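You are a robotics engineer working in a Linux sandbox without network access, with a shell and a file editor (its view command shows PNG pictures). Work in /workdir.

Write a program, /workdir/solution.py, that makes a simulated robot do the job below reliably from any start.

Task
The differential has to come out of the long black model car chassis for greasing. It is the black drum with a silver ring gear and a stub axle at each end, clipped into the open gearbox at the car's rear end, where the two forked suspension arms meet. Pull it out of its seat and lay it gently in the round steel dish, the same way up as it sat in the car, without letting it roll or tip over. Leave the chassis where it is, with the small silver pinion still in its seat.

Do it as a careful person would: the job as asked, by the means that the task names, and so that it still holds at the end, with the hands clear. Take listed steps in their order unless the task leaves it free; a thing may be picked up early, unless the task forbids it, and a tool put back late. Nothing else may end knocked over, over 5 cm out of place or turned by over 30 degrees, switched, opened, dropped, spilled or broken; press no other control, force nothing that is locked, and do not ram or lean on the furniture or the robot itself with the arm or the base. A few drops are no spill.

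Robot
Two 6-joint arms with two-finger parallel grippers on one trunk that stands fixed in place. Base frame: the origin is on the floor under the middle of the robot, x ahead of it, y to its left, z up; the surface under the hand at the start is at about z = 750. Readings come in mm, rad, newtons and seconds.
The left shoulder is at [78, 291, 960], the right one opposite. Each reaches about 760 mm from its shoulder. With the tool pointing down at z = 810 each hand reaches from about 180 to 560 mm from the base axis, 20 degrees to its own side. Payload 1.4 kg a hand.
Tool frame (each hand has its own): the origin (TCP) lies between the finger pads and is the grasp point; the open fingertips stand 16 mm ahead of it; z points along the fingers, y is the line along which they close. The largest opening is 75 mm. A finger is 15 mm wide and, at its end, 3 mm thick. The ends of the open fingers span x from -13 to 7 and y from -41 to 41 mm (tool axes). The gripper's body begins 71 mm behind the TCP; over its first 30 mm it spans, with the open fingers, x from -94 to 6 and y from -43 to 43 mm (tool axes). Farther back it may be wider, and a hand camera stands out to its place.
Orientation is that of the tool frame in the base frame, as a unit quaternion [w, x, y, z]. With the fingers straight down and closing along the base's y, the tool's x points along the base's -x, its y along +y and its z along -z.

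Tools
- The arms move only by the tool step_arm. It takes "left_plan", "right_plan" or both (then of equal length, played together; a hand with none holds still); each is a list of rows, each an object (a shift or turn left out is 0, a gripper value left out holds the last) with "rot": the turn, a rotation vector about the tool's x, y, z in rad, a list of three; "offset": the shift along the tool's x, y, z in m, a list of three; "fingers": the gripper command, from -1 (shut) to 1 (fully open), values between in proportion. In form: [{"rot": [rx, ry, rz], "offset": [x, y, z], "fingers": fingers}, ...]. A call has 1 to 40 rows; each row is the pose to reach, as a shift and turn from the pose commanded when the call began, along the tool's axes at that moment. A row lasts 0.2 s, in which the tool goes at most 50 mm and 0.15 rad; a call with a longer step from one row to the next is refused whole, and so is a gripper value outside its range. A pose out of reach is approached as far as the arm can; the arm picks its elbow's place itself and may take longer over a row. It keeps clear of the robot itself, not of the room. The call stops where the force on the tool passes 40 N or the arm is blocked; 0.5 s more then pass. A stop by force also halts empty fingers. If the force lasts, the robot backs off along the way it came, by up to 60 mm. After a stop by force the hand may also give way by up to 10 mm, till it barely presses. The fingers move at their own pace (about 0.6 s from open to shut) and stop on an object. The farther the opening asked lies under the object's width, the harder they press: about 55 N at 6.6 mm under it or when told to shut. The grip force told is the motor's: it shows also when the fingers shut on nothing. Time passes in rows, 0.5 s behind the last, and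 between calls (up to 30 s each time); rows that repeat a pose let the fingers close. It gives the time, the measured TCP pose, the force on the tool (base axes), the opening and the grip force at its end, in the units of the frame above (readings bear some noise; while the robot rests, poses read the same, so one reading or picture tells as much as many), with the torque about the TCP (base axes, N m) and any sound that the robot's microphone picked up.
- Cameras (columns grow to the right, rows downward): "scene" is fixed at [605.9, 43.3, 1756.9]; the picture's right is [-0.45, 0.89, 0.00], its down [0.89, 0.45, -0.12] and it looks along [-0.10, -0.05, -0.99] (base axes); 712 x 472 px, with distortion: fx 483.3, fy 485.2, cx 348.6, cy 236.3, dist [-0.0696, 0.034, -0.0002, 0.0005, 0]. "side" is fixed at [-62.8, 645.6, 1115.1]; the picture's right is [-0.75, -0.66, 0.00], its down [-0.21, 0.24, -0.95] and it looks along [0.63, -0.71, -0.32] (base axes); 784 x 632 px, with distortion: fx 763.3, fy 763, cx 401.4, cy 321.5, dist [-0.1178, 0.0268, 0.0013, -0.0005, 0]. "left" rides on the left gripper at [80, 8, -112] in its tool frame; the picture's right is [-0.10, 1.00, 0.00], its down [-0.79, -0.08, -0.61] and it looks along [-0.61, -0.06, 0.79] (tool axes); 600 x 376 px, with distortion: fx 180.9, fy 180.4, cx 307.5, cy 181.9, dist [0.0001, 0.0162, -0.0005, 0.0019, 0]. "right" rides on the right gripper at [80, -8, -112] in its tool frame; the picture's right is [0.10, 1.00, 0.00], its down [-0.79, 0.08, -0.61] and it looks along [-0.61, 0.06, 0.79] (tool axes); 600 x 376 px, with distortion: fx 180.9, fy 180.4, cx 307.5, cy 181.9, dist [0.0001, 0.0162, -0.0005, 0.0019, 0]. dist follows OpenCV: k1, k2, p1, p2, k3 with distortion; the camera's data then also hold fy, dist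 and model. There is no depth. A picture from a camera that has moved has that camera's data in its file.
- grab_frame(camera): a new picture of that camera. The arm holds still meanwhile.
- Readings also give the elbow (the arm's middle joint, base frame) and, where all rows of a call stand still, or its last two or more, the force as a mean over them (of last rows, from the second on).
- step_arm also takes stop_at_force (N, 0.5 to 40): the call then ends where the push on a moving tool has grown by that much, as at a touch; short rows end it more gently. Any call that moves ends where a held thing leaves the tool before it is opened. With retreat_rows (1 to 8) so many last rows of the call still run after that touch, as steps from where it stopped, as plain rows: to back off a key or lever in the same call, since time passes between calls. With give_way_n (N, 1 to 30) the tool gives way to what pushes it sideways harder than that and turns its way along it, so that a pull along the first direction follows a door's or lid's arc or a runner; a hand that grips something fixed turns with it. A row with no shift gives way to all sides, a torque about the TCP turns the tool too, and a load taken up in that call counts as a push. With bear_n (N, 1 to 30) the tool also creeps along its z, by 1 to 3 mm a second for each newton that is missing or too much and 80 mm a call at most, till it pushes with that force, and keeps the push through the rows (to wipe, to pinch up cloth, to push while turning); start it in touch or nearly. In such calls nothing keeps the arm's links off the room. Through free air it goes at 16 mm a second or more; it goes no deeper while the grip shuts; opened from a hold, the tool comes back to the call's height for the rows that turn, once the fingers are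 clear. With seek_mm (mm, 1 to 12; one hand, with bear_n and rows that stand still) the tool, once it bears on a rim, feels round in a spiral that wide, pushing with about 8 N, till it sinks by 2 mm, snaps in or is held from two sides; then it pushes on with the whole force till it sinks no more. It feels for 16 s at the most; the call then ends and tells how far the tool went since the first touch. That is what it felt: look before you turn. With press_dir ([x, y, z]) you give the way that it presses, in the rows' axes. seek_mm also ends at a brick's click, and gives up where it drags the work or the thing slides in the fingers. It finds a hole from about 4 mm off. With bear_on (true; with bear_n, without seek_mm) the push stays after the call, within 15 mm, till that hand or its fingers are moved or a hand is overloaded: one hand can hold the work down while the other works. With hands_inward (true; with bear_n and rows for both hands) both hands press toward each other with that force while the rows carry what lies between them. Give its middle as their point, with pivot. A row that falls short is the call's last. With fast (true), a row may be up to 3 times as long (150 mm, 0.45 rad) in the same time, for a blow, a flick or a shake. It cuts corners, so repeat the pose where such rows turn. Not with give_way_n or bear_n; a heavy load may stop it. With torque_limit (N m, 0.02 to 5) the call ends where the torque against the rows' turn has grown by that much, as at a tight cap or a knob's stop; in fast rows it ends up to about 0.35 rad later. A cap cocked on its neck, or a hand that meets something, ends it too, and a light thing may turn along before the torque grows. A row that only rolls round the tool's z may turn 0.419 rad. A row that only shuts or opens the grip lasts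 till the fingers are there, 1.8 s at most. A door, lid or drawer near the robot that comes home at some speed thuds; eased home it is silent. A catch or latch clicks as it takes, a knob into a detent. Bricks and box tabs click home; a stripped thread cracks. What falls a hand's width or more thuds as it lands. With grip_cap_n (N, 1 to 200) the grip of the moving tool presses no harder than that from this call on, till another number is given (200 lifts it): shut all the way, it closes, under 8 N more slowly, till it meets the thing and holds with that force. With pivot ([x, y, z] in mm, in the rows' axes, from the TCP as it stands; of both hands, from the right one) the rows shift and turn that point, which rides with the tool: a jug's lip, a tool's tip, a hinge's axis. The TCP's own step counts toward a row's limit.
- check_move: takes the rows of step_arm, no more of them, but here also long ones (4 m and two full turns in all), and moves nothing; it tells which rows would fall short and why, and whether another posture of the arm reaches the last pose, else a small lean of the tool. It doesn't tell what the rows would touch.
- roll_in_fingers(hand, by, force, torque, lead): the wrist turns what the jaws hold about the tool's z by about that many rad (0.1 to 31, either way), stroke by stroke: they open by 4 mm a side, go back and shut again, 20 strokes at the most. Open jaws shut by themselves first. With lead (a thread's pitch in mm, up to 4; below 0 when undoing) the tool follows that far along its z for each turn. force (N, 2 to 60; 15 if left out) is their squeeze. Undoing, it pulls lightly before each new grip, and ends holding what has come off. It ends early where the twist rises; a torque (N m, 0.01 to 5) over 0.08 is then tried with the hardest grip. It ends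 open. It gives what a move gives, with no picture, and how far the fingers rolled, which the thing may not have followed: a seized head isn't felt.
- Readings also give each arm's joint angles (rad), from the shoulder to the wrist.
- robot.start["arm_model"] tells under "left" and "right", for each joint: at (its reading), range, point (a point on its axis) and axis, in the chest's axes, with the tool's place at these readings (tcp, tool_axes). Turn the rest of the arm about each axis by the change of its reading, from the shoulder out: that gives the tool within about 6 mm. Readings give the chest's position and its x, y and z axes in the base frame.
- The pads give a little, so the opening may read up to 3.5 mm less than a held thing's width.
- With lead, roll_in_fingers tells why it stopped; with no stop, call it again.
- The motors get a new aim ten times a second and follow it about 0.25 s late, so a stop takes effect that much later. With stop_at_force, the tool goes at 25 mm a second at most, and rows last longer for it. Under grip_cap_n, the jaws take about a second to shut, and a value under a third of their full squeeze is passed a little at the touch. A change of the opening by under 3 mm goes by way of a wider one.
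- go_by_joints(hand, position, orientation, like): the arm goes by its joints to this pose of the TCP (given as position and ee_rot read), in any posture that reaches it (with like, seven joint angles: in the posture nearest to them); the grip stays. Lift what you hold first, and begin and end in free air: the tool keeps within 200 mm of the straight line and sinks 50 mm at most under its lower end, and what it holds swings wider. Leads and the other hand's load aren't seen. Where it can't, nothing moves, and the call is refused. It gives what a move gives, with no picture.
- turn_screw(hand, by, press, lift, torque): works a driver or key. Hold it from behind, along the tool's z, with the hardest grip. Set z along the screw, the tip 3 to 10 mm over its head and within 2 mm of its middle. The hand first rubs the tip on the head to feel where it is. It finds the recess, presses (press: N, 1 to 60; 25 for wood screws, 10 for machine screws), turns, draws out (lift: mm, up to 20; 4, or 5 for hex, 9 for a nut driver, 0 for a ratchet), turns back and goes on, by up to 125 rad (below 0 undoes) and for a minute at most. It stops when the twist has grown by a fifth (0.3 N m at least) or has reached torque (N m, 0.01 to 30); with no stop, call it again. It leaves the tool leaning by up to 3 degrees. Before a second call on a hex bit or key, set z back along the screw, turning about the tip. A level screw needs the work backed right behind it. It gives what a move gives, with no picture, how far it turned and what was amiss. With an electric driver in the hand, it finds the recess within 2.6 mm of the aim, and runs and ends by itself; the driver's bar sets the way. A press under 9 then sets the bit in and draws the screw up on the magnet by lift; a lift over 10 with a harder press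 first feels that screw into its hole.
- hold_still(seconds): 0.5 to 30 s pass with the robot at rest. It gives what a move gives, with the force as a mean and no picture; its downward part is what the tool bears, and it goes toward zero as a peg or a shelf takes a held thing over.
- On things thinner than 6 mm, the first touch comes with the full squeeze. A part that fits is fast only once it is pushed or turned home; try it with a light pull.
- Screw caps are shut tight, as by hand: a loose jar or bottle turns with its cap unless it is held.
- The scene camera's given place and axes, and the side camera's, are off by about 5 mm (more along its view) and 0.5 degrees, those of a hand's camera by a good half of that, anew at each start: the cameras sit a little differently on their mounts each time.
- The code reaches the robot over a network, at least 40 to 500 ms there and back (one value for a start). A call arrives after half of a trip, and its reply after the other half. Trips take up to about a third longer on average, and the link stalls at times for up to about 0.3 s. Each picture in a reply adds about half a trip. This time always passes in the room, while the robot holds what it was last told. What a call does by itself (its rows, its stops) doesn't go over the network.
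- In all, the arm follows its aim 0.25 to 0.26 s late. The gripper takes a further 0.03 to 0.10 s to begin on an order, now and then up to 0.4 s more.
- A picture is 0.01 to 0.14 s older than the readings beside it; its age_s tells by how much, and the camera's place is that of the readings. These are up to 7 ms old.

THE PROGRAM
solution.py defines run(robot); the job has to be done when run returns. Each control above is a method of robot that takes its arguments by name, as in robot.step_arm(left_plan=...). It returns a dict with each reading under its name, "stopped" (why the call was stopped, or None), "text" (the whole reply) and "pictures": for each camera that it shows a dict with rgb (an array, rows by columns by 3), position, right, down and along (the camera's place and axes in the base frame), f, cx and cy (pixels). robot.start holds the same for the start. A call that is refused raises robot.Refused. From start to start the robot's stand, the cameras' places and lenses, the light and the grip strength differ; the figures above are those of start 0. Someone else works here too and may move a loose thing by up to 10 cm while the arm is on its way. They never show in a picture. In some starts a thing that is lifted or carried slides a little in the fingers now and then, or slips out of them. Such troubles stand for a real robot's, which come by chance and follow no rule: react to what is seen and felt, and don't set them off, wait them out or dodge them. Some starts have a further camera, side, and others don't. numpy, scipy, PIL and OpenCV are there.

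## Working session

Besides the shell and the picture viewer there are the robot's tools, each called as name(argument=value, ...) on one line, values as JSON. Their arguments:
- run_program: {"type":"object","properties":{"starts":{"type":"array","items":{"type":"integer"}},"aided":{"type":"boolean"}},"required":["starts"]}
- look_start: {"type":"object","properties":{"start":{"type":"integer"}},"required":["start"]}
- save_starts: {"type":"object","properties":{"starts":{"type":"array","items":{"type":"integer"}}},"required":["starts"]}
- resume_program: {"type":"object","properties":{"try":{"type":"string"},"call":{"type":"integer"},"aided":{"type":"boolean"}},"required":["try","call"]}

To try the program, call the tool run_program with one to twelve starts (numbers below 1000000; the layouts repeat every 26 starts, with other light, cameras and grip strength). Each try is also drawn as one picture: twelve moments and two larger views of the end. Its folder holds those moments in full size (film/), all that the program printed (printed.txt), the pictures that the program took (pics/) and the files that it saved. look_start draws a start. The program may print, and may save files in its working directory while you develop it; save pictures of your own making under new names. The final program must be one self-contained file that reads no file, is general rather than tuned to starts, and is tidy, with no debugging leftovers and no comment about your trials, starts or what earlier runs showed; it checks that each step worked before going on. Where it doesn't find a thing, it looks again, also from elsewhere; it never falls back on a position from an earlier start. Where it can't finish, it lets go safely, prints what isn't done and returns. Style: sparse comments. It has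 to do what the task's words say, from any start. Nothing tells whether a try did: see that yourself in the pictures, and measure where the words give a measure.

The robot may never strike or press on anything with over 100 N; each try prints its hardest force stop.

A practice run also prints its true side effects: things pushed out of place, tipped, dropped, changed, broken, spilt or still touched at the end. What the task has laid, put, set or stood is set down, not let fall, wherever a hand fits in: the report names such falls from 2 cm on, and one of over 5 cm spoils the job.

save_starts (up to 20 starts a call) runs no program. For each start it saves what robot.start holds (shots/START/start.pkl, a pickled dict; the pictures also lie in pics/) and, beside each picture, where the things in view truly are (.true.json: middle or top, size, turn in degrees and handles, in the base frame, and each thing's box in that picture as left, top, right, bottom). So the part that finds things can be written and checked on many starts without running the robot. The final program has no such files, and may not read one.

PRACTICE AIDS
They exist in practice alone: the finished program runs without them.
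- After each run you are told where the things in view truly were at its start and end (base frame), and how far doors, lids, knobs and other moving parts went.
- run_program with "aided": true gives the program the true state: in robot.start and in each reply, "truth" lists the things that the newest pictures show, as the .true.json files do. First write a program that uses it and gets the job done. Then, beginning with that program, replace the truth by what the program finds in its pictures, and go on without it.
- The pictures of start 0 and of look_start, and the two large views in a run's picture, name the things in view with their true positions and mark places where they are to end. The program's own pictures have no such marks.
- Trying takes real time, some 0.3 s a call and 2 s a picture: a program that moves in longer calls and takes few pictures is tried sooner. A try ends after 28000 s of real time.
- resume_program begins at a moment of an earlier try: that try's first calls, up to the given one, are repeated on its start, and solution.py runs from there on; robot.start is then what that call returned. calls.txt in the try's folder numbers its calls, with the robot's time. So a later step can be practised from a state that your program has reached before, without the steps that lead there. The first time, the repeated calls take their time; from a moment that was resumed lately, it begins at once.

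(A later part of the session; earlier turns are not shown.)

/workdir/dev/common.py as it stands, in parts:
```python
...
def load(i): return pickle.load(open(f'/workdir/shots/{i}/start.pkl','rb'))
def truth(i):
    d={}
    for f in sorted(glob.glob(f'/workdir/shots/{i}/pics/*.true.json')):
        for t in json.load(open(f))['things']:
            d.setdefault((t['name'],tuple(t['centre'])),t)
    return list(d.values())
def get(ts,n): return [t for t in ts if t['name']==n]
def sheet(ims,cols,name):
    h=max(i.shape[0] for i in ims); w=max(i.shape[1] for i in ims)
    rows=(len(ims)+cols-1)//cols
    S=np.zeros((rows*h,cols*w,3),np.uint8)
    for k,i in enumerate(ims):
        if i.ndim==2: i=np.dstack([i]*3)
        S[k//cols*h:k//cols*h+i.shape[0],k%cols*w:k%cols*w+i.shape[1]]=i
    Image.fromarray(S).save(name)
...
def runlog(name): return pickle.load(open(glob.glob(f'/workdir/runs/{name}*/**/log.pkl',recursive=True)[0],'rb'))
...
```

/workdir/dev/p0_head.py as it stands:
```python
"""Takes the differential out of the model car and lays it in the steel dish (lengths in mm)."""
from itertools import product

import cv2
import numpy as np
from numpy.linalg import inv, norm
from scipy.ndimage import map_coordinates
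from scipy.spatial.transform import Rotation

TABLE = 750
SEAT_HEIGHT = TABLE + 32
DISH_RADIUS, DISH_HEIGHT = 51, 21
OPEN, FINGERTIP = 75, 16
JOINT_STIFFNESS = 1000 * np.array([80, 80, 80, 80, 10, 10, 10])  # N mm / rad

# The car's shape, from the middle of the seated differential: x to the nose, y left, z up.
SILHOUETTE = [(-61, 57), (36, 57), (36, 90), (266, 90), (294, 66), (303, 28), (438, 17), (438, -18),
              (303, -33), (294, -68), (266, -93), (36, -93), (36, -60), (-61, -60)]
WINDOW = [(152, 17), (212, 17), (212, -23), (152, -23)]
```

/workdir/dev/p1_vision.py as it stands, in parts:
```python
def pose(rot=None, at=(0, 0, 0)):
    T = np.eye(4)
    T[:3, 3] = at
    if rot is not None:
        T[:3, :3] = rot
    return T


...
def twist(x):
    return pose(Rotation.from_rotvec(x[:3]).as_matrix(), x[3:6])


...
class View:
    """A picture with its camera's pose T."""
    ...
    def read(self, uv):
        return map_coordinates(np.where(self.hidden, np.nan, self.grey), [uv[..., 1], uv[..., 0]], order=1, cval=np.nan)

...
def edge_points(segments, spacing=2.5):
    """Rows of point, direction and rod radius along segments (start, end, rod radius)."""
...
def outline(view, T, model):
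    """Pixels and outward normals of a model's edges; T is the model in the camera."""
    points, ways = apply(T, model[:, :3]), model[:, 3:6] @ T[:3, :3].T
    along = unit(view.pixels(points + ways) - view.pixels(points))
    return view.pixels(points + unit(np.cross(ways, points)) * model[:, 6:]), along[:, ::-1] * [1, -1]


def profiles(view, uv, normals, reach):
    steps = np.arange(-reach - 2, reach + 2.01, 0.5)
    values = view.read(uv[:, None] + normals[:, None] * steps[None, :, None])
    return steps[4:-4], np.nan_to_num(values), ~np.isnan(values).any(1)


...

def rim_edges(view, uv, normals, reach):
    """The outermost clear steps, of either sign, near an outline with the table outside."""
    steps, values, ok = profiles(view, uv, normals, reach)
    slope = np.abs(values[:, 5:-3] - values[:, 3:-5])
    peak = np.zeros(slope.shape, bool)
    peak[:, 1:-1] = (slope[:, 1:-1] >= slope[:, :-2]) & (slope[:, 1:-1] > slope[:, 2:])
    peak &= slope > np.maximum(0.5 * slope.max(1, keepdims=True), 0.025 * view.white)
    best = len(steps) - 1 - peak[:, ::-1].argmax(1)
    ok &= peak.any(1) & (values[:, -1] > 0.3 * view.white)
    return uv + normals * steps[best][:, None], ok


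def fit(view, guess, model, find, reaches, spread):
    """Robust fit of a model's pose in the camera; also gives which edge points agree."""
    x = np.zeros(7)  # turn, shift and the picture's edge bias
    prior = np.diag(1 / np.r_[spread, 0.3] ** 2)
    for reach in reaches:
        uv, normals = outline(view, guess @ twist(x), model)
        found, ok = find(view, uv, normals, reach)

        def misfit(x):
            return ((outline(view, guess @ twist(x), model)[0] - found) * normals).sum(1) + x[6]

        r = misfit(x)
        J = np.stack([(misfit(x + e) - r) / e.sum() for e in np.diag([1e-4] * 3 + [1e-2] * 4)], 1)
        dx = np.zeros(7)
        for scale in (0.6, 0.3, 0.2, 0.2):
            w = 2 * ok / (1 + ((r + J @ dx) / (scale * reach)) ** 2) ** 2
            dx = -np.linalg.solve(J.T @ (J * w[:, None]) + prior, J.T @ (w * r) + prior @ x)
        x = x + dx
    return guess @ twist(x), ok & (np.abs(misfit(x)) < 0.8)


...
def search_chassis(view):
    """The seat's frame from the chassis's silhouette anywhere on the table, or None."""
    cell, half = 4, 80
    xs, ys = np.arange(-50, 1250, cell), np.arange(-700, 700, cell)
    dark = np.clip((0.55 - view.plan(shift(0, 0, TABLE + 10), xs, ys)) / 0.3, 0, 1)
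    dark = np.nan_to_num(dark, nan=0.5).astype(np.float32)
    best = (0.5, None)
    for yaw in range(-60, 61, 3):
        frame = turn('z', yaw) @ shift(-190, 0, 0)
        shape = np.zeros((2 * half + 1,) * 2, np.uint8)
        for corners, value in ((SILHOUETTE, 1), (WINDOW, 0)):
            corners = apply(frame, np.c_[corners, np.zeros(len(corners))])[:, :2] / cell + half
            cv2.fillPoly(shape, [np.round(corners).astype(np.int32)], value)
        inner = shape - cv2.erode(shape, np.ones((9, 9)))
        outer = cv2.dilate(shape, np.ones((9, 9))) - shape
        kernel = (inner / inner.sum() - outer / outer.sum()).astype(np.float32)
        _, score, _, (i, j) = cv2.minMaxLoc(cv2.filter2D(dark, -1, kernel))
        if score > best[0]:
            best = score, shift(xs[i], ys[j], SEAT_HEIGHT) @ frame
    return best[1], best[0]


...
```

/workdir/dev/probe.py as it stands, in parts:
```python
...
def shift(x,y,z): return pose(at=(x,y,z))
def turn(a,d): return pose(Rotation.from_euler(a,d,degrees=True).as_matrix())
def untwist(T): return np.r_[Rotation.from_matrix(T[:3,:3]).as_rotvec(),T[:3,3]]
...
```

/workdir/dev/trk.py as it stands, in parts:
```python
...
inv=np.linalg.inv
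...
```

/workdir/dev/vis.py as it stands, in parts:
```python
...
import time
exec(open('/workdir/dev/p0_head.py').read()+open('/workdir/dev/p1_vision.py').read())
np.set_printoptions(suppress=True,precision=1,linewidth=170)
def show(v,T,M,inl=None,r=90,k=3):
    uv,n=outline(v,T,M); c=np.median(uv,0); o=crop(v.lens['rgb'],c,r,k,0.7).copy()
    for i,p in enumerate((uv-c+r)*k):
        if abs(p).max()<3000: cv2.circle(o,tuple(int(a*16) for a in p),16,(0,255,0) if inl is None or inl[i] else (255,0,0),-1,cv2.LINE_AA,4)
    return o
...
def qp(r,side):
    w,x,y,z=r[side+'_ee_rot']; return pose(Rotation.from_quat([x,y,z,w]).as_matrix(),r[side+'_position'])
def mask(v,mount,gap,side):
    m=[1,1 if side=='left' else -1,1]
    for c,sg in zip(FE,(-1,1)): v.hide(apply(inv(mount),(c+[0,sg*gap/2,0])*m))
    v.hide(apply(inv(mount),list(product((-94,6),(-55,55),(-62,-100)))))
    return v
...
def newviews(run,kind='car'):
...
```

View /workdir/dev/a.png

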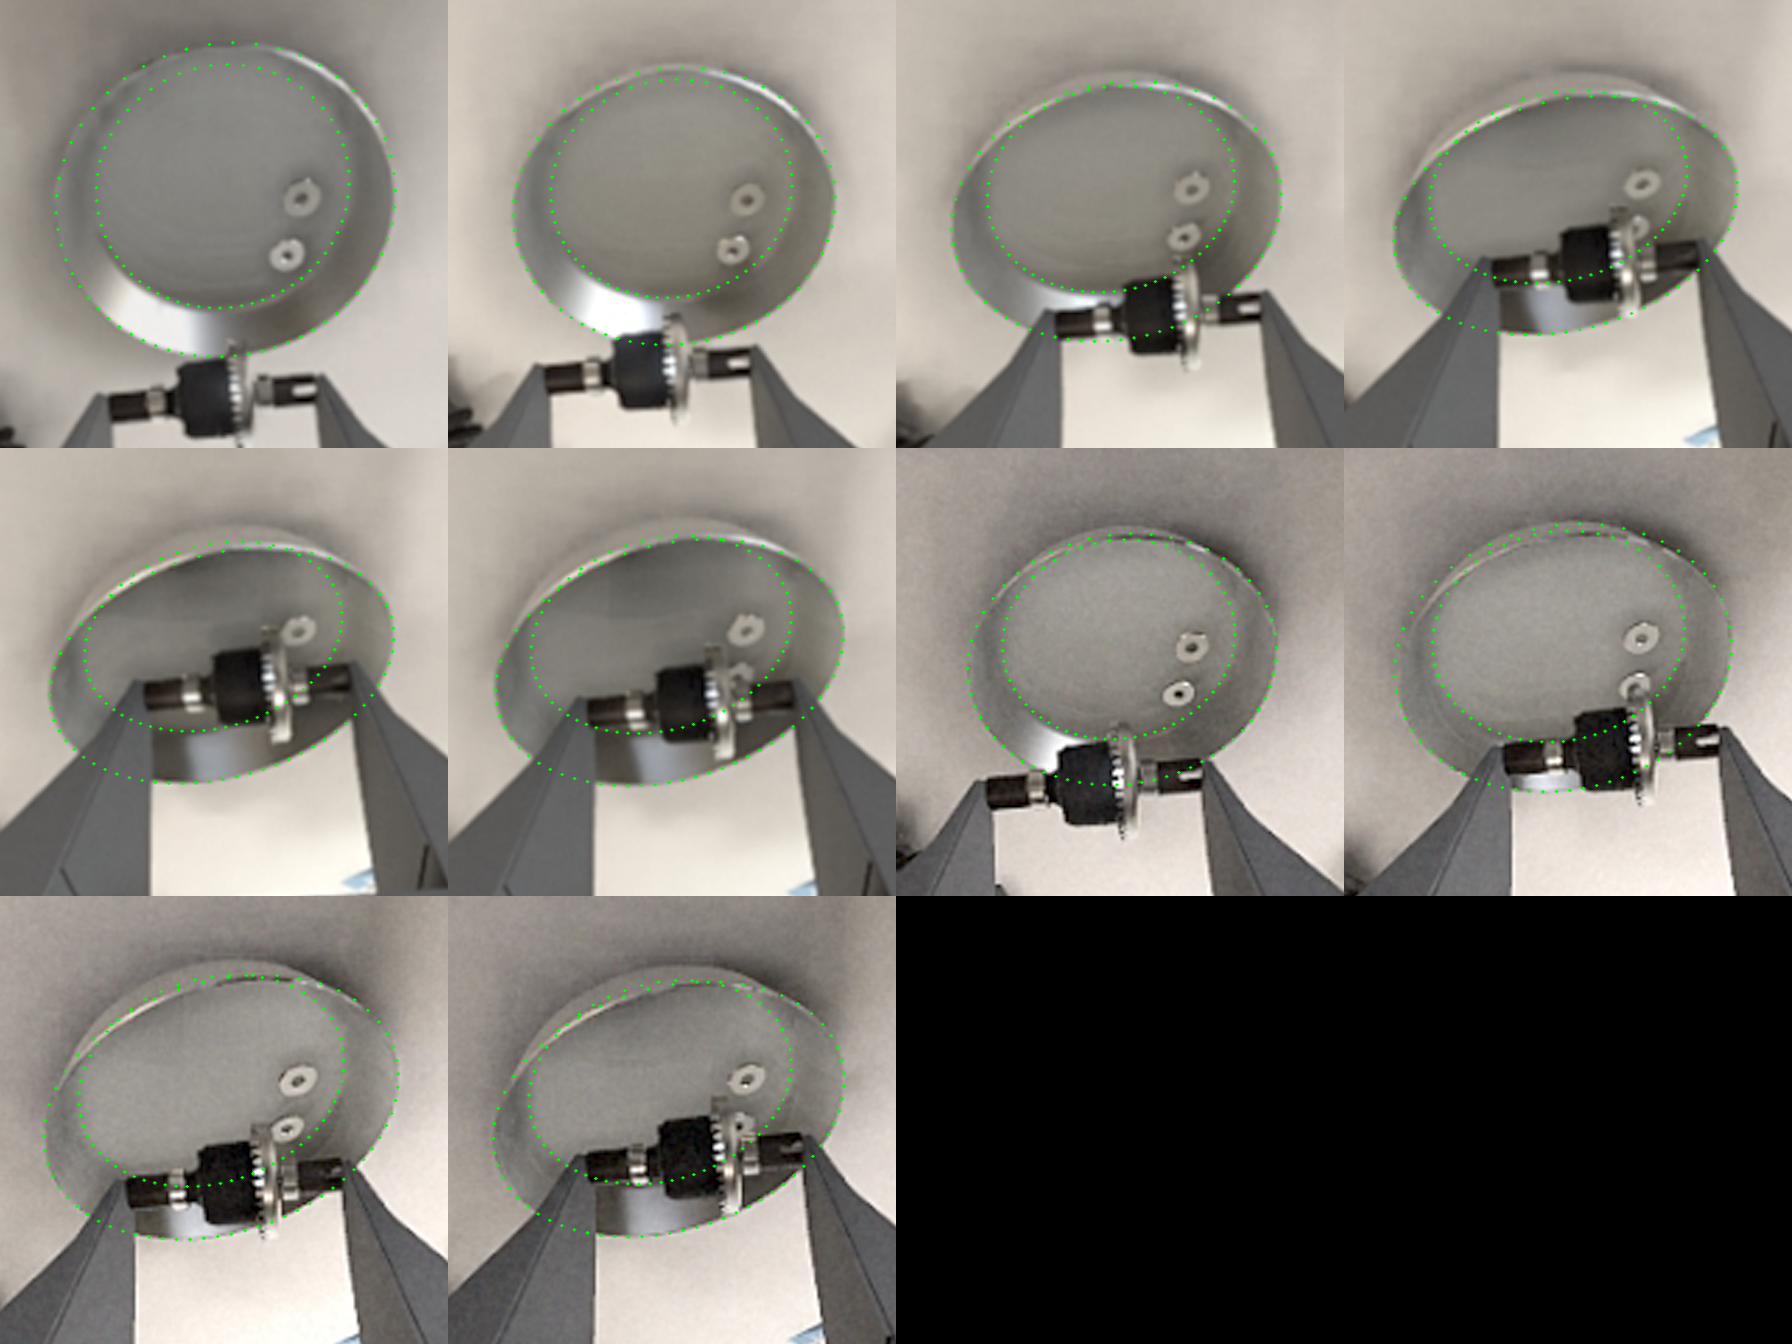

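```bash
cd /workdir/dev; cat > dishfn.py <<'E'
def search_dish(view, frame, span, heights=(0,), cell=2):
    """The frame of the dish's rim, within span of a level frame's origin, or None."""
    margin = round(60 / cell)
    xs = np.arange(-span - 60, span + 60, cell)
    spots = np.add.outer(1j * np.arange(-margin, margin + 1), np.arange(-margin, margin + 1)) * cell

    def circles(radius, height):
        plan = view.plan(frame @ shift(0, 0, height), xs, xs)
        level = cv2.GaussianBlur(np.log(np.maximum(plan, 0.25)), (0, 0), SIG / cell)
        gy, gx = np.nan_to_num(np.gradient(level, cell))
        # Edge directions as doubled angles, so that either sign of contrast counts.
        field = (gx + 1j * gy) ** 2 / (gx ** 2 + gy ** 2 + EPS ** 2)
        ring = np.exp(-0.5 * ((np.abs(spots) - radius) / WID) ** 2)
        ring = ring / ring.sum() * np.exp(2j * np.angle(spots))
        score = cv2.filter2D(field.real, -1, ring.real) + cv2.filter2D(field.imag, -1, ring.imag)
        return score[margin:-margin, margin:-margin]

    scores = np.array([(1-WF) * circles(DISH_RADIUS, h) + WF * circles(FLOOR_RADIUS, h - DISH_DEPTH) for h in heights])
    k, j, i = np.unravel_index(scores.argmax(), scores.shape)
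    far = np.hypot(*np.meshgrid(np.arange(scores.shape[2])-i,np.arange(scores.shape[1])-j))*cell>7
    return frame @ shift(xs[i + margin], xs[j + margin], heights[k]), scores.max(), scores[:,far].max()
FLOOR_RADIUS, DISH_DEPTH = 41.5, 17
SIG,EPS,WID,WF=1.2,.012,1.2,.4
E
cat > dishdata.py <<'E'
from vis import *
def dishviews(runs):
    out=[]
    for run in runs:
        prev=None
        for e in runlog(run):
            if e['kind'] in('start','step_arm'): rd=e['reply']
            if e['kind']=='start': told=inv(qp(rd,'left'))@View(rd['pictures']['left']).T
            if e['kind']=='grab_frame': last=e
            if e['kind']=='note' and 'T' in e and e['a'][0]=='dish':
                v=mask(View(last['reply']['pictures']['left']),e['mount'],rd['left_finger_gap'],'left'); P=v.T@inv(told); v.T=P@e['mount']
                ts=last['reply']['truth']; d=get(ts,'differential'); s=get(ts,'steel parts dish')
                if not d or not s: continue
                rel=np.array(d[0]['centre'])-s[0]['centre']-[0,0,11]
                D=v.T@e['T']; c=(P@shift(-1,0,11))[:3,3]
                D[:3,3]=c-D[:3,:3]@rel
                out.append((run,v,D))
    return out
E
cat > t.py <<'E'
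from dishdata import *
exec(open('dishfn.py').read())
V=dishviews(('009_start2','010_start0','010_start1'))
for SIG,EPS,WID,WF in [(1.2,.012,1.2,.4),(1.5,.008,1.5,.4),(1.2,.006,1.2,.4),(1.6,.015,1.5,.4)]:
  print(SIG,EPS,WID,WF)
  for run,v,D in V:
    t=time.time(); G=D@shift(30,-41,3)
    F,s,s2=search_dish(v,G,160,range(-24,25,4)); t1=time.time()-t; t=time.time()
    F2,s3,_=search_dish(v,F,8,range(-5,6,1),1)
    print(run,(inv(D)@F)[:3,3],(inv(D)@F2)[:3,3],'%.2f %.2f %.2f t %.1f %.1f'%(s,s2,s3,t1,time.time()-t))
E
python3 t.py
```

```text
1.2 0.012 1.2 0.4
009_start2 [ 2.  1. -5.] [-4. -1.  0.] 0.71 0.70 0.73 t 0.2 0.1
009_start2 [-6. -1. -1.] [-8. -1.  1.] 0.58 0.54 0.60 t 0.2 0.1
010_start0 [-10.  -1.   3.] [-9.  0.  3.] 0.66 0.63 0.67 t 0.2 0.1
010_start0 [-10.   1.  -1.] [-10.   1.  -0.] 0.55 0.51 0.57 t 0.2 0.1
010_start0 [-18.  -5.   7.] [-15.  -3.   5.] 0.45 0.44 0.46 t 0.2 0.1
010_start0 [-2. -1. -1.] [-2.  0. -1.] 0.47 0.45 0.51 t 0.2 0.1
010_start0 [-2. -1. -1.] [-1. -1. -2.] 0.49 0.46 0.52 t 0.2 0.1
010_start1 [-12.  -1.   3.] [-13.  -1.   4.] 0.58 0.53 0.57 t 0.2 0.1
010_start1 [-10.   1.  -5.] [-11.  -0.   0.] 0.50 0.46 0.51 t 0.2 0.1
010_start1 [-18.  -5.   7.] [-17.  -6.   6.] 0.49 0.46 0.49 t 0.2 0.1
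010_start1 [-18.  -5.   7.] [-14.  -2.   4.] 0.46 0.44 0.47 t 0.2 0.1
1.5 0.008 1.5 0.4
009_start2 [ 2.  1. -5.] [ 4.  1. -7.] 0.73 0.71 0.74 t 0.2 0.1
009_start2 [-12.  -1.   3.] [-11.  -1.   3.] 0.60 0.57 0.61 t 0.2 0.1
010_start0 [-10.  -1.   3.] [-11.  -1.   4.] 0.69 0.65 0.70 t 0.2 0.1
010_start0 [-14.   1.   3.] [-11.   1.  -0.] 0.58 0.54 0.59 t 0.2 0.1
010_start0 [-18.  -3.   7.] [-17.  -3.   6.] 0.48 0.44 0.48 t 0.2 0.1
010_start0 [-18.  -1.   7.] [-17.  -2.   7.] 0.48 0.47 0.49 t 0.2 0.1
010_start0 [-18.  -3.   7.] [-17.  -4.   7.] 0.49 0.49 0.50 t 0.2 0.1
010_start1 [-14.  -1.   3.] [-16.  -2.   6.] 0.60 0.57 0.61 t 0.2 0.1
010_start1 [-10.   1.  -5.] [-10.   2.  -5.] 0.53 0.51 0.52 t 0.2 0.1
010_start1 [-18.  -5.   7.] [-18.  -6.   7.] 0.52 0.49 0.52 t 0.2 0.1
010_start1 [-18.  -5.   7.] [-17.  -4.   6.] 0.49 0.45 0.49 t 0.2 0.1
1.2 0.006 1.2 0.4
009_start2 [ 6.  1. -9.] [ 4.  2. -6.] 0.76 0.76 0.78 t 0.2 0.1
009_start2 [-6. -1. -1.] [-8. -1.  1.] 0.62 0.60 0.65 t 0.2 0.1
010_start0 [-10.  -1.   3.] [-13.  -1.   6.] 0.72 0.68 0.73 t 0.2 0.1
010_start0 [-10.   1.  -1.] [-10.   1.  -0.] 0.61 0.59 0.62 t 0.2 0.1
010_start0 [-18.  -3.   7.] [-17.  -3.   6.] 0.50 0.47 0.52 t 0.2 0.1
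010_start0 [-16.  -3.   7.] [-18.  -2.   8.] 0.50 0.49 0.52 t 0.2 0.1
010_start0 [-16.  -5.   7.] [-17.  -4.   7.] 0.52 0.51 0.53 t 0.2 0.1
010_start1 [-16.  -1.   7.] [-16.  -2.   6.] 0.62 0.58 0.62 t 0.2 0.1
010_start1 [-10.   1.  -5.] [-11.  -0.   0.] 0.54 0.53 0.54 t 0.2 0.1
010_start1 [-18.  -5.   7.] [-18.  -6.   7.] 0.54 0.50 0.54 t 0.2 0.1
010_start1 [-18.  -5.   7.] [-15.  -3.   5.] 0.51 0.47 0.51 t 0.2 0.1
1.6 0.015 1.5 0.4
009_start2 [ 2.  1. -5.] [ 3.  1. -6.] 0.66 0.63 0.67 t 0.2 0.1
009_start2 [-6. -1. -1.] [-7. -1. -0.] 0.53 0.50 0.54 t 0.2 0.1
010_start0 [-10.  -1.   3.] [-10.   0.   3.] 0.61 0.59 0.61 t 0.2 0.1
010_start0 [-10.   1.  -1.] [-10.   0.   0.] 0.51 0.48 0.51 t 0.2 0.1
010_start0 [-18.  -5.   7.] [-17.  -4.   6.] 0.41 0.41 0.41 t 0.2 0.1
010_start0 [-2. -1. -1.] [-2.  0. -1.] 0.45 0.42 0.45 t 0.2 0.1
010_start0 [-2. -1. -1.] [-1. -1. -2.] 0.46 0.42 0.46 t 0.2 0.1
010_start1 [-12.  -1.   3.] [-13.  -1.   3.] 0.53 0.50 0.53 t 0.2 0.1
010_start1 [-10.   1.  -5.] [-10.   1.  -4.] 0.48 0.43 0.47 t 0.2 0.1
010_start1 [-18.  -5.   7.] [-17.  -5.   6.] 0.46 0.44 0.45 t 0.2 0.1
010_start1 [-18.  -5.   7.] [-17.  -4.   6.] 0.43 0.41 0.43 t 0.2 0.1
```

```bash
cd /workdir/dev; cat > t.py <<'E'
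from dishdata import *
exec(open('dishfn.py').read())
V=dishviews(('009_start2','010_start0','010_start1'))
a=np.radians(np.arange(0,360,3))
def circ(r,z): return np.c_[r*np.cos(a),r*np.sin(a),0*a+z,np.sin(a),-np.cos(a),0*a,0*a]
def steps_edges(view, uv, normals, reach):
    """The clear steps, of either sign, that lie nearest to an outline."""
    along = normals[:, ::-1] * [1, -1]
    steps, values, ok = profiles(view, uv, normals, reach)
    for d in (-1.5,1.5): values = values + profiles(view, uv + d*along, normals, reach)[1]
    values=np.log(np.maximum(values/3/view.white,.2))
    slope = np.abs(values[:, 5:-3] - values[:, 3:-5])
    score = slope*np.exp(-.5*(steps/reach)**2)
    best=score.argmax(1); rows=np.arange(len(uv))
    ok &= (slope[rows,best]>.02)&(best>0)&(best<len(steps)-1)&(values.min(1)>np.log(.25))
    return uv + normals * steps[best][:, None], ok
def model(T,floor):
    F=circ(41.5,-17); cam=inv(T)[:3,3]
    x=F[:,:3]+(cam-F[:,:3])*17/(cam[2]+17)
    return np.vstack([RIM,F[norm(x[:,:2],axis=1)<46]]) if floor else RIM
rng=np.random.default_rng(0)
for name,fn,floor in (('rim',rim_edges,0),('steps',steps_edges,0),('steps+floor',steps_edges,1)):
  print(name)
  for run,v,D in V:
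    res=[]
    for k in range(4):
        G=inv(v.T)@D@shift(*(rng.normal(0,3,3)*(k>0))); M=model(G,floor)
        T,ag=fit(v,G,M,fn,(6,4,3,2),[.02,.02,1e-4,10,10,10]); res.append('%s %d/%d'%(np.round((inv(D)@v.T@T)[:3,3]).astype(int),ag.sum(),len(M)))
    print(run,*res,sep='  ')
E
python3 t.py
```

```text
rim
009_start2  [ 1  1 -4] 80/120  [ 1  1 -4] 78/120  [ 1  1 -5] 79/120  [ 1  1 -4] 81/120
009_start2  [ 0  0 -4] 54/120  [-3 -2 -1] 48/120  [ 0  0 -4] 53/120  [-1 -1  1] 35/120
010_start0  [-2  0 -2] 86/120  [-2  0 -2] 85/120  [-2  0 -2] 84/120  [-2  0 -2] 88/120
010_start0  [-1  0 -2] 70/120  [ 1 -1 -2] 44/120  [ 0  0 -2] 79/120  [-4  1  5] 35/120
010_start0  [-1  0 -3] 91/120  [-1  0 -3] 91/120  [-1  0 -3] 92/120  [-1  0 -3] 92/120
010_start0  [-1  0 -2] 85/120  [-1  0 -2] 86/120  [ 4  3 -6] 55/120  [-1  0 -2] 87/120
010_start0  [-1 -1 -2] 93/120  [-1 -1 -2] 93/120  [-1 -1 -2] 93/120  [-1 -1 -2] 92/120
010_start1  [-2 -1 -3] 69/120  [ 4 -2 -1] 20/120  [-6  2  5] 42/120  [-2 -1 -3] 71/120
010_start1  [-2  0 -3] 59/120  [-3  0 -3] 48/120  [-2  0 -3] 61/120  [-3 -1 -4] 54/120
010_start1  [-2  0 -3] 74/120  [-2  0 -3] 74/120  [ 2 -1 -5] 45/120  [ 5  1 -4] 10/120
010_start1  [-1  0 -4] 71/120  [-1  0 -4] 71/120  [-1  0 -4] 70/120  [-1  0 -4] 71/120
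steps
009_start2  [ 1  0 -4] 100/120  [ 4  2 -7] 99/120  [-3  1 -2] 87/120  [ 1 -1 -4] 99/120
009_start2  [ 1  0 -5] 66/120  [-2 -2  0] 67/120  [ 1  0 -6] 66/120  [ 1  0 -6] 61/120
010_start0  [-1 -1 -2] 106/120  [-5  2  1] 88/120  [-1 -1 -2] 106/120  [-1 -1 -3] 106/120
010_start0  [ 0 -1 -3] 82/120  [ 0 -1 -2] 84/120  [ 0 -1 -3] 84/120  [ 3 -2 -5] 52/120
010_start0  [-1  0 -3] 84/120  [-1  0 -3] 84/120  [-1  0 -3] 84/120  [-1  0 -3] 84/120
010_start0  [ 0  0 -3] 74/120  [ 6 -3 -8] 56/120  [ 0  0 -3] 74/120  [ 0  0 -3] 73/120
010_start0  [ 0 -1 -3] 82/120  [-1 -1 -3] 82/120  [  8   4 -10] 62/120  [ 0 -1 -3] 82/120
010_start1  [-1 -1 -3] 76/120  [ 4 -1 -5] 59/120  [-1 -1 -3] 76/120  [ 5  1 -6] 52/120
010_start1  [-1  0 -4] 65/120  [-6  2  3] 60/120  [-4 -1 -4] 61/120  [-1 -7 -7] 46/120
010_start1  [-2  0 -3] 69/120  [ 0  6 -3] 49/120  [-1  6 -3] 42/120  [-2  0 -3] 71/120
010_start1  [-1  0 -4] 76/120  [ 4 -2 -6] 59/120  [-3  5 -1] 53/120  [-1  0 -4] 76/120
steps+floor
009_start2  [ 1 -1 -4] 168/217  [-1 -2 -1] 151/218  [ 5  2 -7] 130/212  [-3 -2  0] 153/220
009_start2  [ 2  0 -5] 109/203  [ 3  1 -5] 99/202  [ 1  0 -5] 107/206  [-2 -2 -1] 109/204
010_start0  [ 0  0 -3] 163/207  [ 0  0 -3] 155/209  [ 0  0 -3] 154/209  [ 0  0 -3] 162/207
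010_start0  [ 0  0 -3] 137/202  [-6  0 -2] 121/206  [ 0  0 -3] 138/203  [ 0  0 -3] 138/202
010_start0  [-1  0 -3] 115/196  [-1  0 -3] 117/196  [-1  0 -3] 116/197  [-1  0 -3] 117/196
010_start0  [ 0  0 -3] 99/195  [ 0  0 -3] 100/195  [-1  0 -3] 98/195  [ 0  0 -3] 100/195
010_start0  [ 0  0 -3] 108/197  [ 0  0 -3] 110/198  [ 0  0 -2] 82/195  [ 0  0 -3] 111/198
010_start1  [-1  0 -3] 123/204  [ 3  0 -4] 95/202  [ 2  0 -4] 93/202  [-2  0  1] 91/203
010_start1  [-2  0 -3] 116/203  [-2  0 -3] 112/203  [-2  0 -3] 115/203  [-2  0 -3] 119/202
010_start1  [-2  0 -3] 102/197  [-2  0 -3] 103/198  [-2  0 -3] 107/198  [-2  0 -3] 107/200
010_start1  [-1  1 -4] 105/197  [-1  0 -4] 105/198  [-1  0 -4] 106/197  [-1  1 -4] 109/198
```

```bash
cd /workdir/dev; python3 - <<'E'
s=open('p1_vision.py').read()
i=s.index('def rim_edges'); j=s.index('def fit(')
s=s[:i]+'''def faint_edges(view, uv, normals, reach):
    """The steps of either sign that lie nearest to an outline."""
    steps, values, ok = profiles(view, uv, normals, reach)
    for along in (-1.5, 1.5):
        values = values + profiles(view, uv + along * normals[:, ::-1] * [1, -1], normals, reach)[1]
    values = np.log(np.maximum(values / (3 * view.white), 0.2))
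    slope = np.abs(values[:, 5:-3] - values[:, 3:-5])
    best = (slope * np.exp(-0.5 * (steps / reach) ** 2)).argmax(1)
    ok &= (slope[np.arange(len(uv)), best] > 0.02) & (best > 0) & (best < len(steps) - 1)
    return uv + normals * steps[best][:, None], ok & (values.min(1) > np.log(0.25))


'''+s[j:]
i=s.index('def search_dish')
s=s[:i]+'''def search_dish(view, frame, span, heights=(0,)):
    """The rough frame of the dish's rim, within span of a level frame's origin, or None."""
    cell, margin = 2, 30
    xs = np.arange(-span - margin * cell, span + margin * cell, cell)
    spots = np.add.outer(1j * np.arange(-margin, margin + 1), np.arange(-margin, margin + 1)) * cell

    def circles(radius, height):
        plan = view.plan(frame @ shift(0, 0, height), xs, xs)
        gy, gx = np.nan_to_num(np.gradient(cv2.GaussianBlur(np.log(np.maximum(plan, 0.25)), (0, 0), 0.7), cell))
        # Edge directions as doubled angles, so that either sign of contrast counts.
        field = (gx + 1j * gy) ** 2 / (gx ** 2 + gy ** 2 + 0.01 ** 2)
        ring = np.exp(-0.5 * ((np.abs(spots) - radius) / 1.3) ** 2)
        ring = ring / ring.sum() * np.exp(2j * np.angle(spots))
        return cv2.filter2D(field.real, -1, ring.real) + cv2.filter2D(field.imag, -1, ring.imag)

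    scores = np.array([0.6 * circles(RIM_RADIUS, h) + 0.4 * circles(FLOOR_RADIUS, h - DISH_DEPTH) for h in heights])
    scores = scores[:, margin:-margin, margin:-margin]
    k, j, i = np.unravel_index(scores.argmax(), scores.shape)
    SCORE['dish'] = scores.max()  # DBG
    return frame @ shift(xs[i + margin], xs[j + margin], heights[k]) if scores.max() > 0.35 else None


def dish_outline(eye):
    """Edge points of the rim, and of the floor as far as it shows from this place."""
    a = np.radians(np.arange(0, 360, 3))
    rim, floor = [np.c_[r * np.cos(a), r * np.sin(a), z + 0 * a, np.sin(a), -np.cos(a), 0 * a, 0 * a]
                  for r, z in ((RIM_RADIUS, 0), (FLOOR_RADIUS, -DISH_DEPTH))]
    crossing = floor[:, :2] + (eye[:2] - floor[:, :2]) * DISH_DEPTH / (eye[2] + DISH_DEPTH)
    return np.vstack([rim, floor[norm(crossing, axis=1) < RIM_RADIUS - 5]])
'''
s=s.replace("    best = (0.5, None)\n    for yaw","    best = (0.45, None)\n    for yaw").replace("    return best[1], best[0]\n","    SCORE['car'] = best[0]  # DBG\n    return best[1]\n")
open('p1_vision.py','w').write(s)
s=open('p0_head.py').read()
s=s.replace("DISH_RADIUS, DISH_HEIGHT = 51, 21","RIM_HEIGHT = TABLE + 20\nRIM_RADIUS, FLOOR_RADIUS, DISH_DEPTH = 51, 41.5, 17").replace("TABLE = 750","SCORE = {}  # DBG\nTABLE = 750")
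open('p0_head.py','w').write(s)
s=open('vis.py').read()
s=s.replace('DISH_RADIUS','RIM_RADIUS').replace('rim_edges','faint_edges')
open('vis.py','w').write(s)
E
cat > t.py <<'E'
from dishdata import *
V=dishviews(('009_start2','010_start0','010_start1'))
def see(v,guess):
    found=search_dish(v,guess,160,range(-24,25,6))
    if found is None: return None,0
    M=dish_outline((inv(found)@v.T)[:3,3]); near=inv(v.T)@found
    G=[inv(v.T)@guess]+[pose(near[:3,:3],near[:3,3]*k) for k in (.96,1,1.04,1.08,1.12,1.16)]
    T,ag=max((fit(v,g,M,faint_edges,(5,3,2,2),[.02,.02,1e-4,10,10,10]) for g in G),key=lambda f:f[1].sum())
    return v.T@T,ag.mean()
rng=np.random.default_rng(1)
for run,v,D in V:
    res=[]
    for k in range(4):
        t=time.time(); F,a=see(v,D@twist(np.r_[rng.normal(0,.035,2),0,rng.normal(0,40,2),rng.normal(0,7)])); res.append('%s %.2f %.2f'%(np.round((inv(D)@F)[:3,3]).astype(int),a,SCORE['dish']))
    print(run,*res,'%.1fs'%(time.time()-t),sep='  ')
print('false')
for r,cam,v,T in newviews('010_start0')+newviews('010_start1')[::2]:
    if cam=='left':
        S=v.T@T; F=search_dish(v,S@shift(-40,-60,-11),160,range(-24,25,6)); print('%.2f'%SCORE['dish'],end=' ')
print('\nstart pictures')
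for i in range(13):
    s=load(i); d=np.array(get(truth(i),'steel parts dish')[0]['centre'])+[0,0,10]; o=[]
    for cam in ('left','scene','side'):
        F=search_dish(View(s['pictures'][cam]),shift(430,150,RIM_HEIGHT),330,range(-18,19,6) if cam=='left' else (0,)); o.append('%s %.2f %s'%(cam,SCORE['dish'],None if F is None else np.round(F[:3,3]-d).astype(int)))
    print(i,*o,sep='   ')
for run in ('008_start1','008_start2','010_start0'):
    e=[e for e in runlog(run) if e['kind']=='grab_frame' and e['args']['camera']=='scene'][0]
    F=search_dish(View(e['reply']['pictures']['scene']),shift(430,150,RIM_HEIGHT),330); print(run,SCORE['dish'],F[:3,3])
E
python3 t.py
```

```text
009_start2  [ 1 -1 -4] 0.79 0.72  [ 0  0 -4] 0.80 0.71  [ 0  0 -3] 0.76 0.73  [ 1 -1 -4] 0.74 0.73  0.2s
009_start2  [-1 -1 -4] 0.56 0.59  [-2  2 -3] 0.58 0.56  [-1 -1 -6] 0.57 0.58  [-1 -1 -4] 0.56 0.58  0.2s
010_start0  [-1  0 -2] 0.80 0.68  [ 0  0 -3] 0.79 0.66  [-1  0 -3] 0.80 0.66  [-2  0 -2] 0.78 0.67  0.2s
010_start0  [ 0  0 -3] 0.64 0.58  [-4  1 -1] 0.61 0.57  [-7 -1 -1] 0.52 0.57  [-5  0 -2] 0.52 0.57  0.2s
010_start0  [-1  0 -3] 0.61 0.46  [-1  0 -3] 0.59 0.46  [-5 -2 -3] 0.49 0.45  [-9 -1  0] 0.39 0.45  0.2s
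010_start0  [ 0  0 -3] 0.52 0.46  [ 0  0 -3] 0.52 0.49  [ 0  0 -3] 0.51 0.48  [ 0  0 -3] 0.53 0.48  0.2s
010_start0  [-7 -3 -2] 0.49 0.49  [-7 -1 -2] 0.50 0.48  [ 0  0 -3] 0.56 0.49  [-1  0 -3] 0.56 0.48  0.2s
010_start1  [-1 -1 -3] 0.57 0.58  [-2 -1 -3] 0.59 0.59  [-9 -2 -1] 0.59 0.59  [-10  -3   0] 0.52 0.58  0.2s
010_start1  [  3   2 -18] 0.49 0.52  [  2   2 -19] 0.45 0.53  [-6  0 -3] 0.57 0.52  [-5 -2 -3] 0.49 0.51  0.2s
010_start1  [-11  -5   2] 0.36 0.49  [-2  1 -3] 0.52 0.50  [-7 -2 -1] 0.43 0.47  [-2  0 -3] 0.50 0.47  0.2s
010_start1  [-5 -3  0] 0.36 0.44  [-3  0 -6] 0.51 0.49  [-6 -2 -3] 0.43 0.48  [-7 -2 -1] 0.41 0.47  0.2s
false
0.20 0.24 0.23 0.23 0.21 0.22 0.23 0.24 0.27 0.21 0.21 0.25 0.24 0.25 
start pictures
0   left 0.71 [  4 -16  12]   scene 0.51 [30  4  0]   side 0.63 [-10   4   0]
1   left 0.67 [-10 -16   0]   scene 0.67 [ 8 -2  0]   side 0.51 [-2 -8  0]
2   left 0.61 [ 24 -22   6]   scene 0.48 [10 10  0]   side 0.54 [-6 -8  0]
3   left 0.77 [ 6 -8 -6]   scene 0.79 [  2 -10   0]   side 0.66 [ 2 -2  0]
4   left 0.81 [ 12 -12   0]   scene 0.43 [-2 -6  0]   side 0.56 [0 4 0]
5   left 0.78 [-2  2  0]   scene 0.45 [24 -6  0]   side 0.73 [8 8 0]
6   left 0.72 [-4 -2  6]   scene 0.41 [ 12 -18   0]   side 0.59 [8 0 0]
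7   left 0.66 [-14  -2  18]   scene 0.44 [14 -6  0]   side 0.56 [ 4 -2  0]
8   left 0.75 [ 0 -6 12]   scene 0.75 [ 30 -24   0]   side 0.50 [2 2 0]
9   left 0.72 [ 6 -2  6]   scene 0.61 [  0 -14   0]   side 0.63 [ 0 -6  0]
10   left 0.72 [  6 -18   0]   scene 0.78 [4 2 0]   side 0.52 [-2  8  0]
11   left 0.75 [ 14 -24   0]   scene 0.80 [-6  2  0]   side 0.56 [-4 26  0]
12   left 0.55 [-28  14  18]   scene 0.63 [-8  2  0]   side 0.48 [ -6 -12   0]
008_start1 0.6734629 [288. 198. 770.]
008_start2 0.71266586 [332. 208. 770.]
010_start0 0.7946968 [340. 252. 770.]
```

```bash
cd /workdir/dev; cat > t.py <<'E'
from dishdata import *
V=dishviews(('009_start2','010_start0','010_start1'))
def see(v,guess,pr,reaches):
    found=search_dish(v,guess,160,range(-24,25,6))
    if found is None: return None,0
    M=dish_outline((inv(found)@v.T)[:3,3]); near=inv(v.T)@found
    G=[inv(v.T)@guess]+[pose(near[:3,:3],near[:3,3]*k+[dx,dy,0]) for k in (.95,1,1.05,1.1,1.15) for dx,dy in ((0,0),(-3,0),(3,0),(0,-3),(0,3))]
    T,ag=max((fit(v,g,M,faint_edges,reaches,[pr,pr,1e-4,10,10,10]) for g in G),key=lambda f:f[1].sum())
    return v.T@T,ag.mean()
for pr,reaches in ((.035,(5,4,3,3,2,2)),(.035,(4,3,2,2))):
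 rng=np.random.default_rng(1)
 for run,v,D in V:
    res=[]
    for k in range(4):
        t=time.time(); F,a=see(v,D@twist(np.r_[rng.normal(0,.035,2),0,rng.normal(0,40,2),rng.normal(0,7)]),pr,reaches); x=untwist(inv(D)@F); res.append('%s %s %.2f'%(np.round(x[:2]*57).astype(int),np.round(x[3:]).astype(int),a))
    print(run,*res,'%.1fs'%(time.time()-t),sep='  ')
E
python3 t.py
```

```text
009_start2  [-1  1] [ 0  0 -3] 0.81  [0 1] [ 0  0 -3] 0.77  [-1  1] [ 0  0 -3] 0.77  [-1  1] [ 0  0 -3] 0.77  0.7s
009_start2  [3 0] [-2 -1 -4] 0.58  [-4 -2] [-2  2 -3] 0.59  [ 2 -1] [ 2 -1 -6] 0.61  [ 0 -1] [ 1  0 -6] 0.58  0.6s
010_start0  [-1  1] [-2  0 -2] 0.82  [0 1] [ 0  0 -3] 0.79  [0 1] [ 0  0 -3] 0.81  [-1  1] [-2  0 -2] 0.81  0.6s
010_start0  [0 1] [ 1  0 -3] 0.68  [0 1] [ 0  0 -3] 0.67  [1 0] [ 0 -1 -3] 0.67  [1 0] [ 0  0 -3] 0.67  0.7s
010_start0  [0 0] [-1  0 -3] 0.61  [0 0] [-1  0 -3] 0.61  [0 0] [-1  0 -3] 0.59  [0 0] [-1  0 -3] 0.58  0.6s
010_start0  [0 0] [ 0  0 -3] 0.53  [0 0] [ 0  0 -3] 0.55  [0 0] [ 0  0 -3] 0.54  [0 0] [ 0  0 -3] 0.55  0.6s
010_start0  [0 0] [-1 -1 -3] 0.56  [0 0] [ 0  0 -3] 0.56  [0 0] [ 0  0 -3] 0.56  [0 0] [-1  0 -3] 0.57  0.6s
010_start1  [-1  2] [-2 -1 -3] 0.63  [-1  1] [-1 -1 -4] 0.60  [4 2] [-6 -3  0] 0.62  [ 0 -7] [-7 -1 -3] 0.63  0.6s
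010_start1  [1 0] [-4 -1 -4] 0.55  [1 1] [-4 -1 -3] 0.53  [1 0] [-4 -1 -4] 0.54  [1 0] [-4 -1 -4] 0.55  0.6s
010_start1  [ 2 -1] [-5 -1 -4] 0.47  [0 1] [-2  0 -4] 0.56  [0 2] [-2  0 -4] 0.57  [0 2] [-2  0 -4] 0.55  0.6s
010_start1  [0 1] [-1  1 -4] 0.54  [-1  1] [-1  0 -4] 0.55  [ 0 -3] [-3  0 -5] 0.49  [-1  1] [-1  0 -4] 0.53  0.6s
009_start2  [1 1] [ 1 -1 -3] 0.75  [0 1] [ 0  0 -3] 0.79  [1 1] [ 1 -1 -4] 0.77  [-1  1] [ 0  1 -4] 0.80  0.4s
009_start2  [3 0] [-2 -2 -4] 0.57  [-1 -1] [ 1  0 -4] 0.59  [ 4 -1] [-1 -1 -5] 0.61  [ 1 -1] [ 2 -1 -5] 0.59  0.5s
010_start0  [0 1] [ 0  0 -3] 0.79  [1 2] [-1  0 -3] 0.81  [-1  1] [-1  0 -2] 0.81  [0 2] [-1  0 -3] 0.81  0.4s
010_start0  [0 1] [ 1  0 -3] 0.67  [1 2] [ 0  0 -3] 0.65  [ 2 -2] [-2 -1 -3] 0.59  [1 2] [ 0  0 -3] 0.64  0.4s
010_start0  [0 1] [-1  0 -3] 0.59  [0 1] [-1  0 -4] 0.61  [ 1 -3] [-8 -1 -2] 0.50  [0 1] [-1  0 -4] 0.60  0.4s
010_start0  [0 0] [ 0  0 -3] 0.53  [0 0] [ 0  0 -3] 0.53  [0 1] [-1  0 -3] 0.53  [0 1] [ 0  0 -3] 0.54  0.4s
010_start0  [1 0] [ 0 -1 -3] 0.56  [0 0] [-1 -1 -3] 0.56  [0 0] [ 0  0 -3] 0.56  [0 0] [ 0 -1 -3] 0.56  0.4s
010_start1  [-1  3] [-2 -1 -3] 0.63  [ 0 -5] [-9 -1 -2] 0.62  [4 1] [-7 -3  0] 0.62  [ 1 -5] [-8 -2 -2] 0.57  0.4s
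010_start1  [ 0 -2] [-6  0 -3] 0.50  [-1  1] [-10   1   0] 0.50  [ 0 -2] [-6 -1 -3] 0.55  [ 1 -2] [-6 -1 -3] 0.55  0.4s
010_start1  [2 1] [-9 -3  0] 0.45  [0 1] [-2  0 -4] 0.55  [0 2] [-2  0 -4] 0.54  [-1  2] [-2  0 -4] 0.55  0.4s
010_start1  [2 2] [-7 -3  1] 0.38  [0 0] [-1  0 -4] 0.54  [ 3 -3] [-3 -1 -5] 0.49  [0 0] [-1  0 -4] 0.48  0.4s
```

```bash
cd /workdir/dev; cat > t.py <<'E'
from dishdata import *
from trk import DOWN as _D
DOWN=turn('y',180)
def both(y0,y1,r): return [(0,y0,0,0,y1,0,r),(0,y1,0,0,y0,0,r)]
DE=both(-30.5,-19,5)+both(19,30.5,5)+both(-10,4,12)+[(5,-10,4.5,9,-10,8,0),(-9,-10,-8,-5,-10,-4.5,0),(-3.5,-30.6,-3,3.5,-30.6,3,0),(3.5,30.6,3,-3.5,30.6,-3,0)]
DIFF=edge_points(DE,1)
grip=turn('y',-20)@DOWN@shift(-1,0,-11)
ims=[]
for run in ('009_start2','010_start0','010_start1'):
    for e in runlog(run):
        if e['kind'] in('start','step_arm'): rd=e['reply']
        if e['kind']=='note' and 'mount' in e and e['a'][1]!='right': mount=e['mount']
        if e['kind']=='note' and e['a'][0]=='GRIP': ims.append(None)
        if e['kind']=='grab_frame' and e['args']['camera']=='left' and ims and ims[-1] is None or (e['kind']=='grab_frame' and e['args']['camera']=='left' and abs(rd['left_finger_gap']-61)<1 and e['reply']['truth'] and rd['clock']>50):
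            if ims[-1] is None: ims.pop()
            v=mask(View(e['reply']['pictures']['left']),mount,rd['left_finger_gap'],'left'); G=inv(mount)@inv(grip)
            T,ag=fit(v,G,DIFF,dark_edges,(6,4,3,2),[.04,1e-4,.04,3,1,3])
            print(run,rd['clock'],ag.sum(),len(ag),untwist(inv(G)@T)*([57.3]*3+[1]*3))
            ims.append(show(v,T,DIFF,ag,r=58,k=4))
sheet(ims,4,'a.png')
E
python3 t.py
```

```text
Traceback (most recent call last):
  File "/workdir/dev/t.py", line 2, in <module>
    from trk import DOWN as _D
ImportError: cannot import name 'DOWN' from 'trk' (/workdir/dev/trk.py)
```

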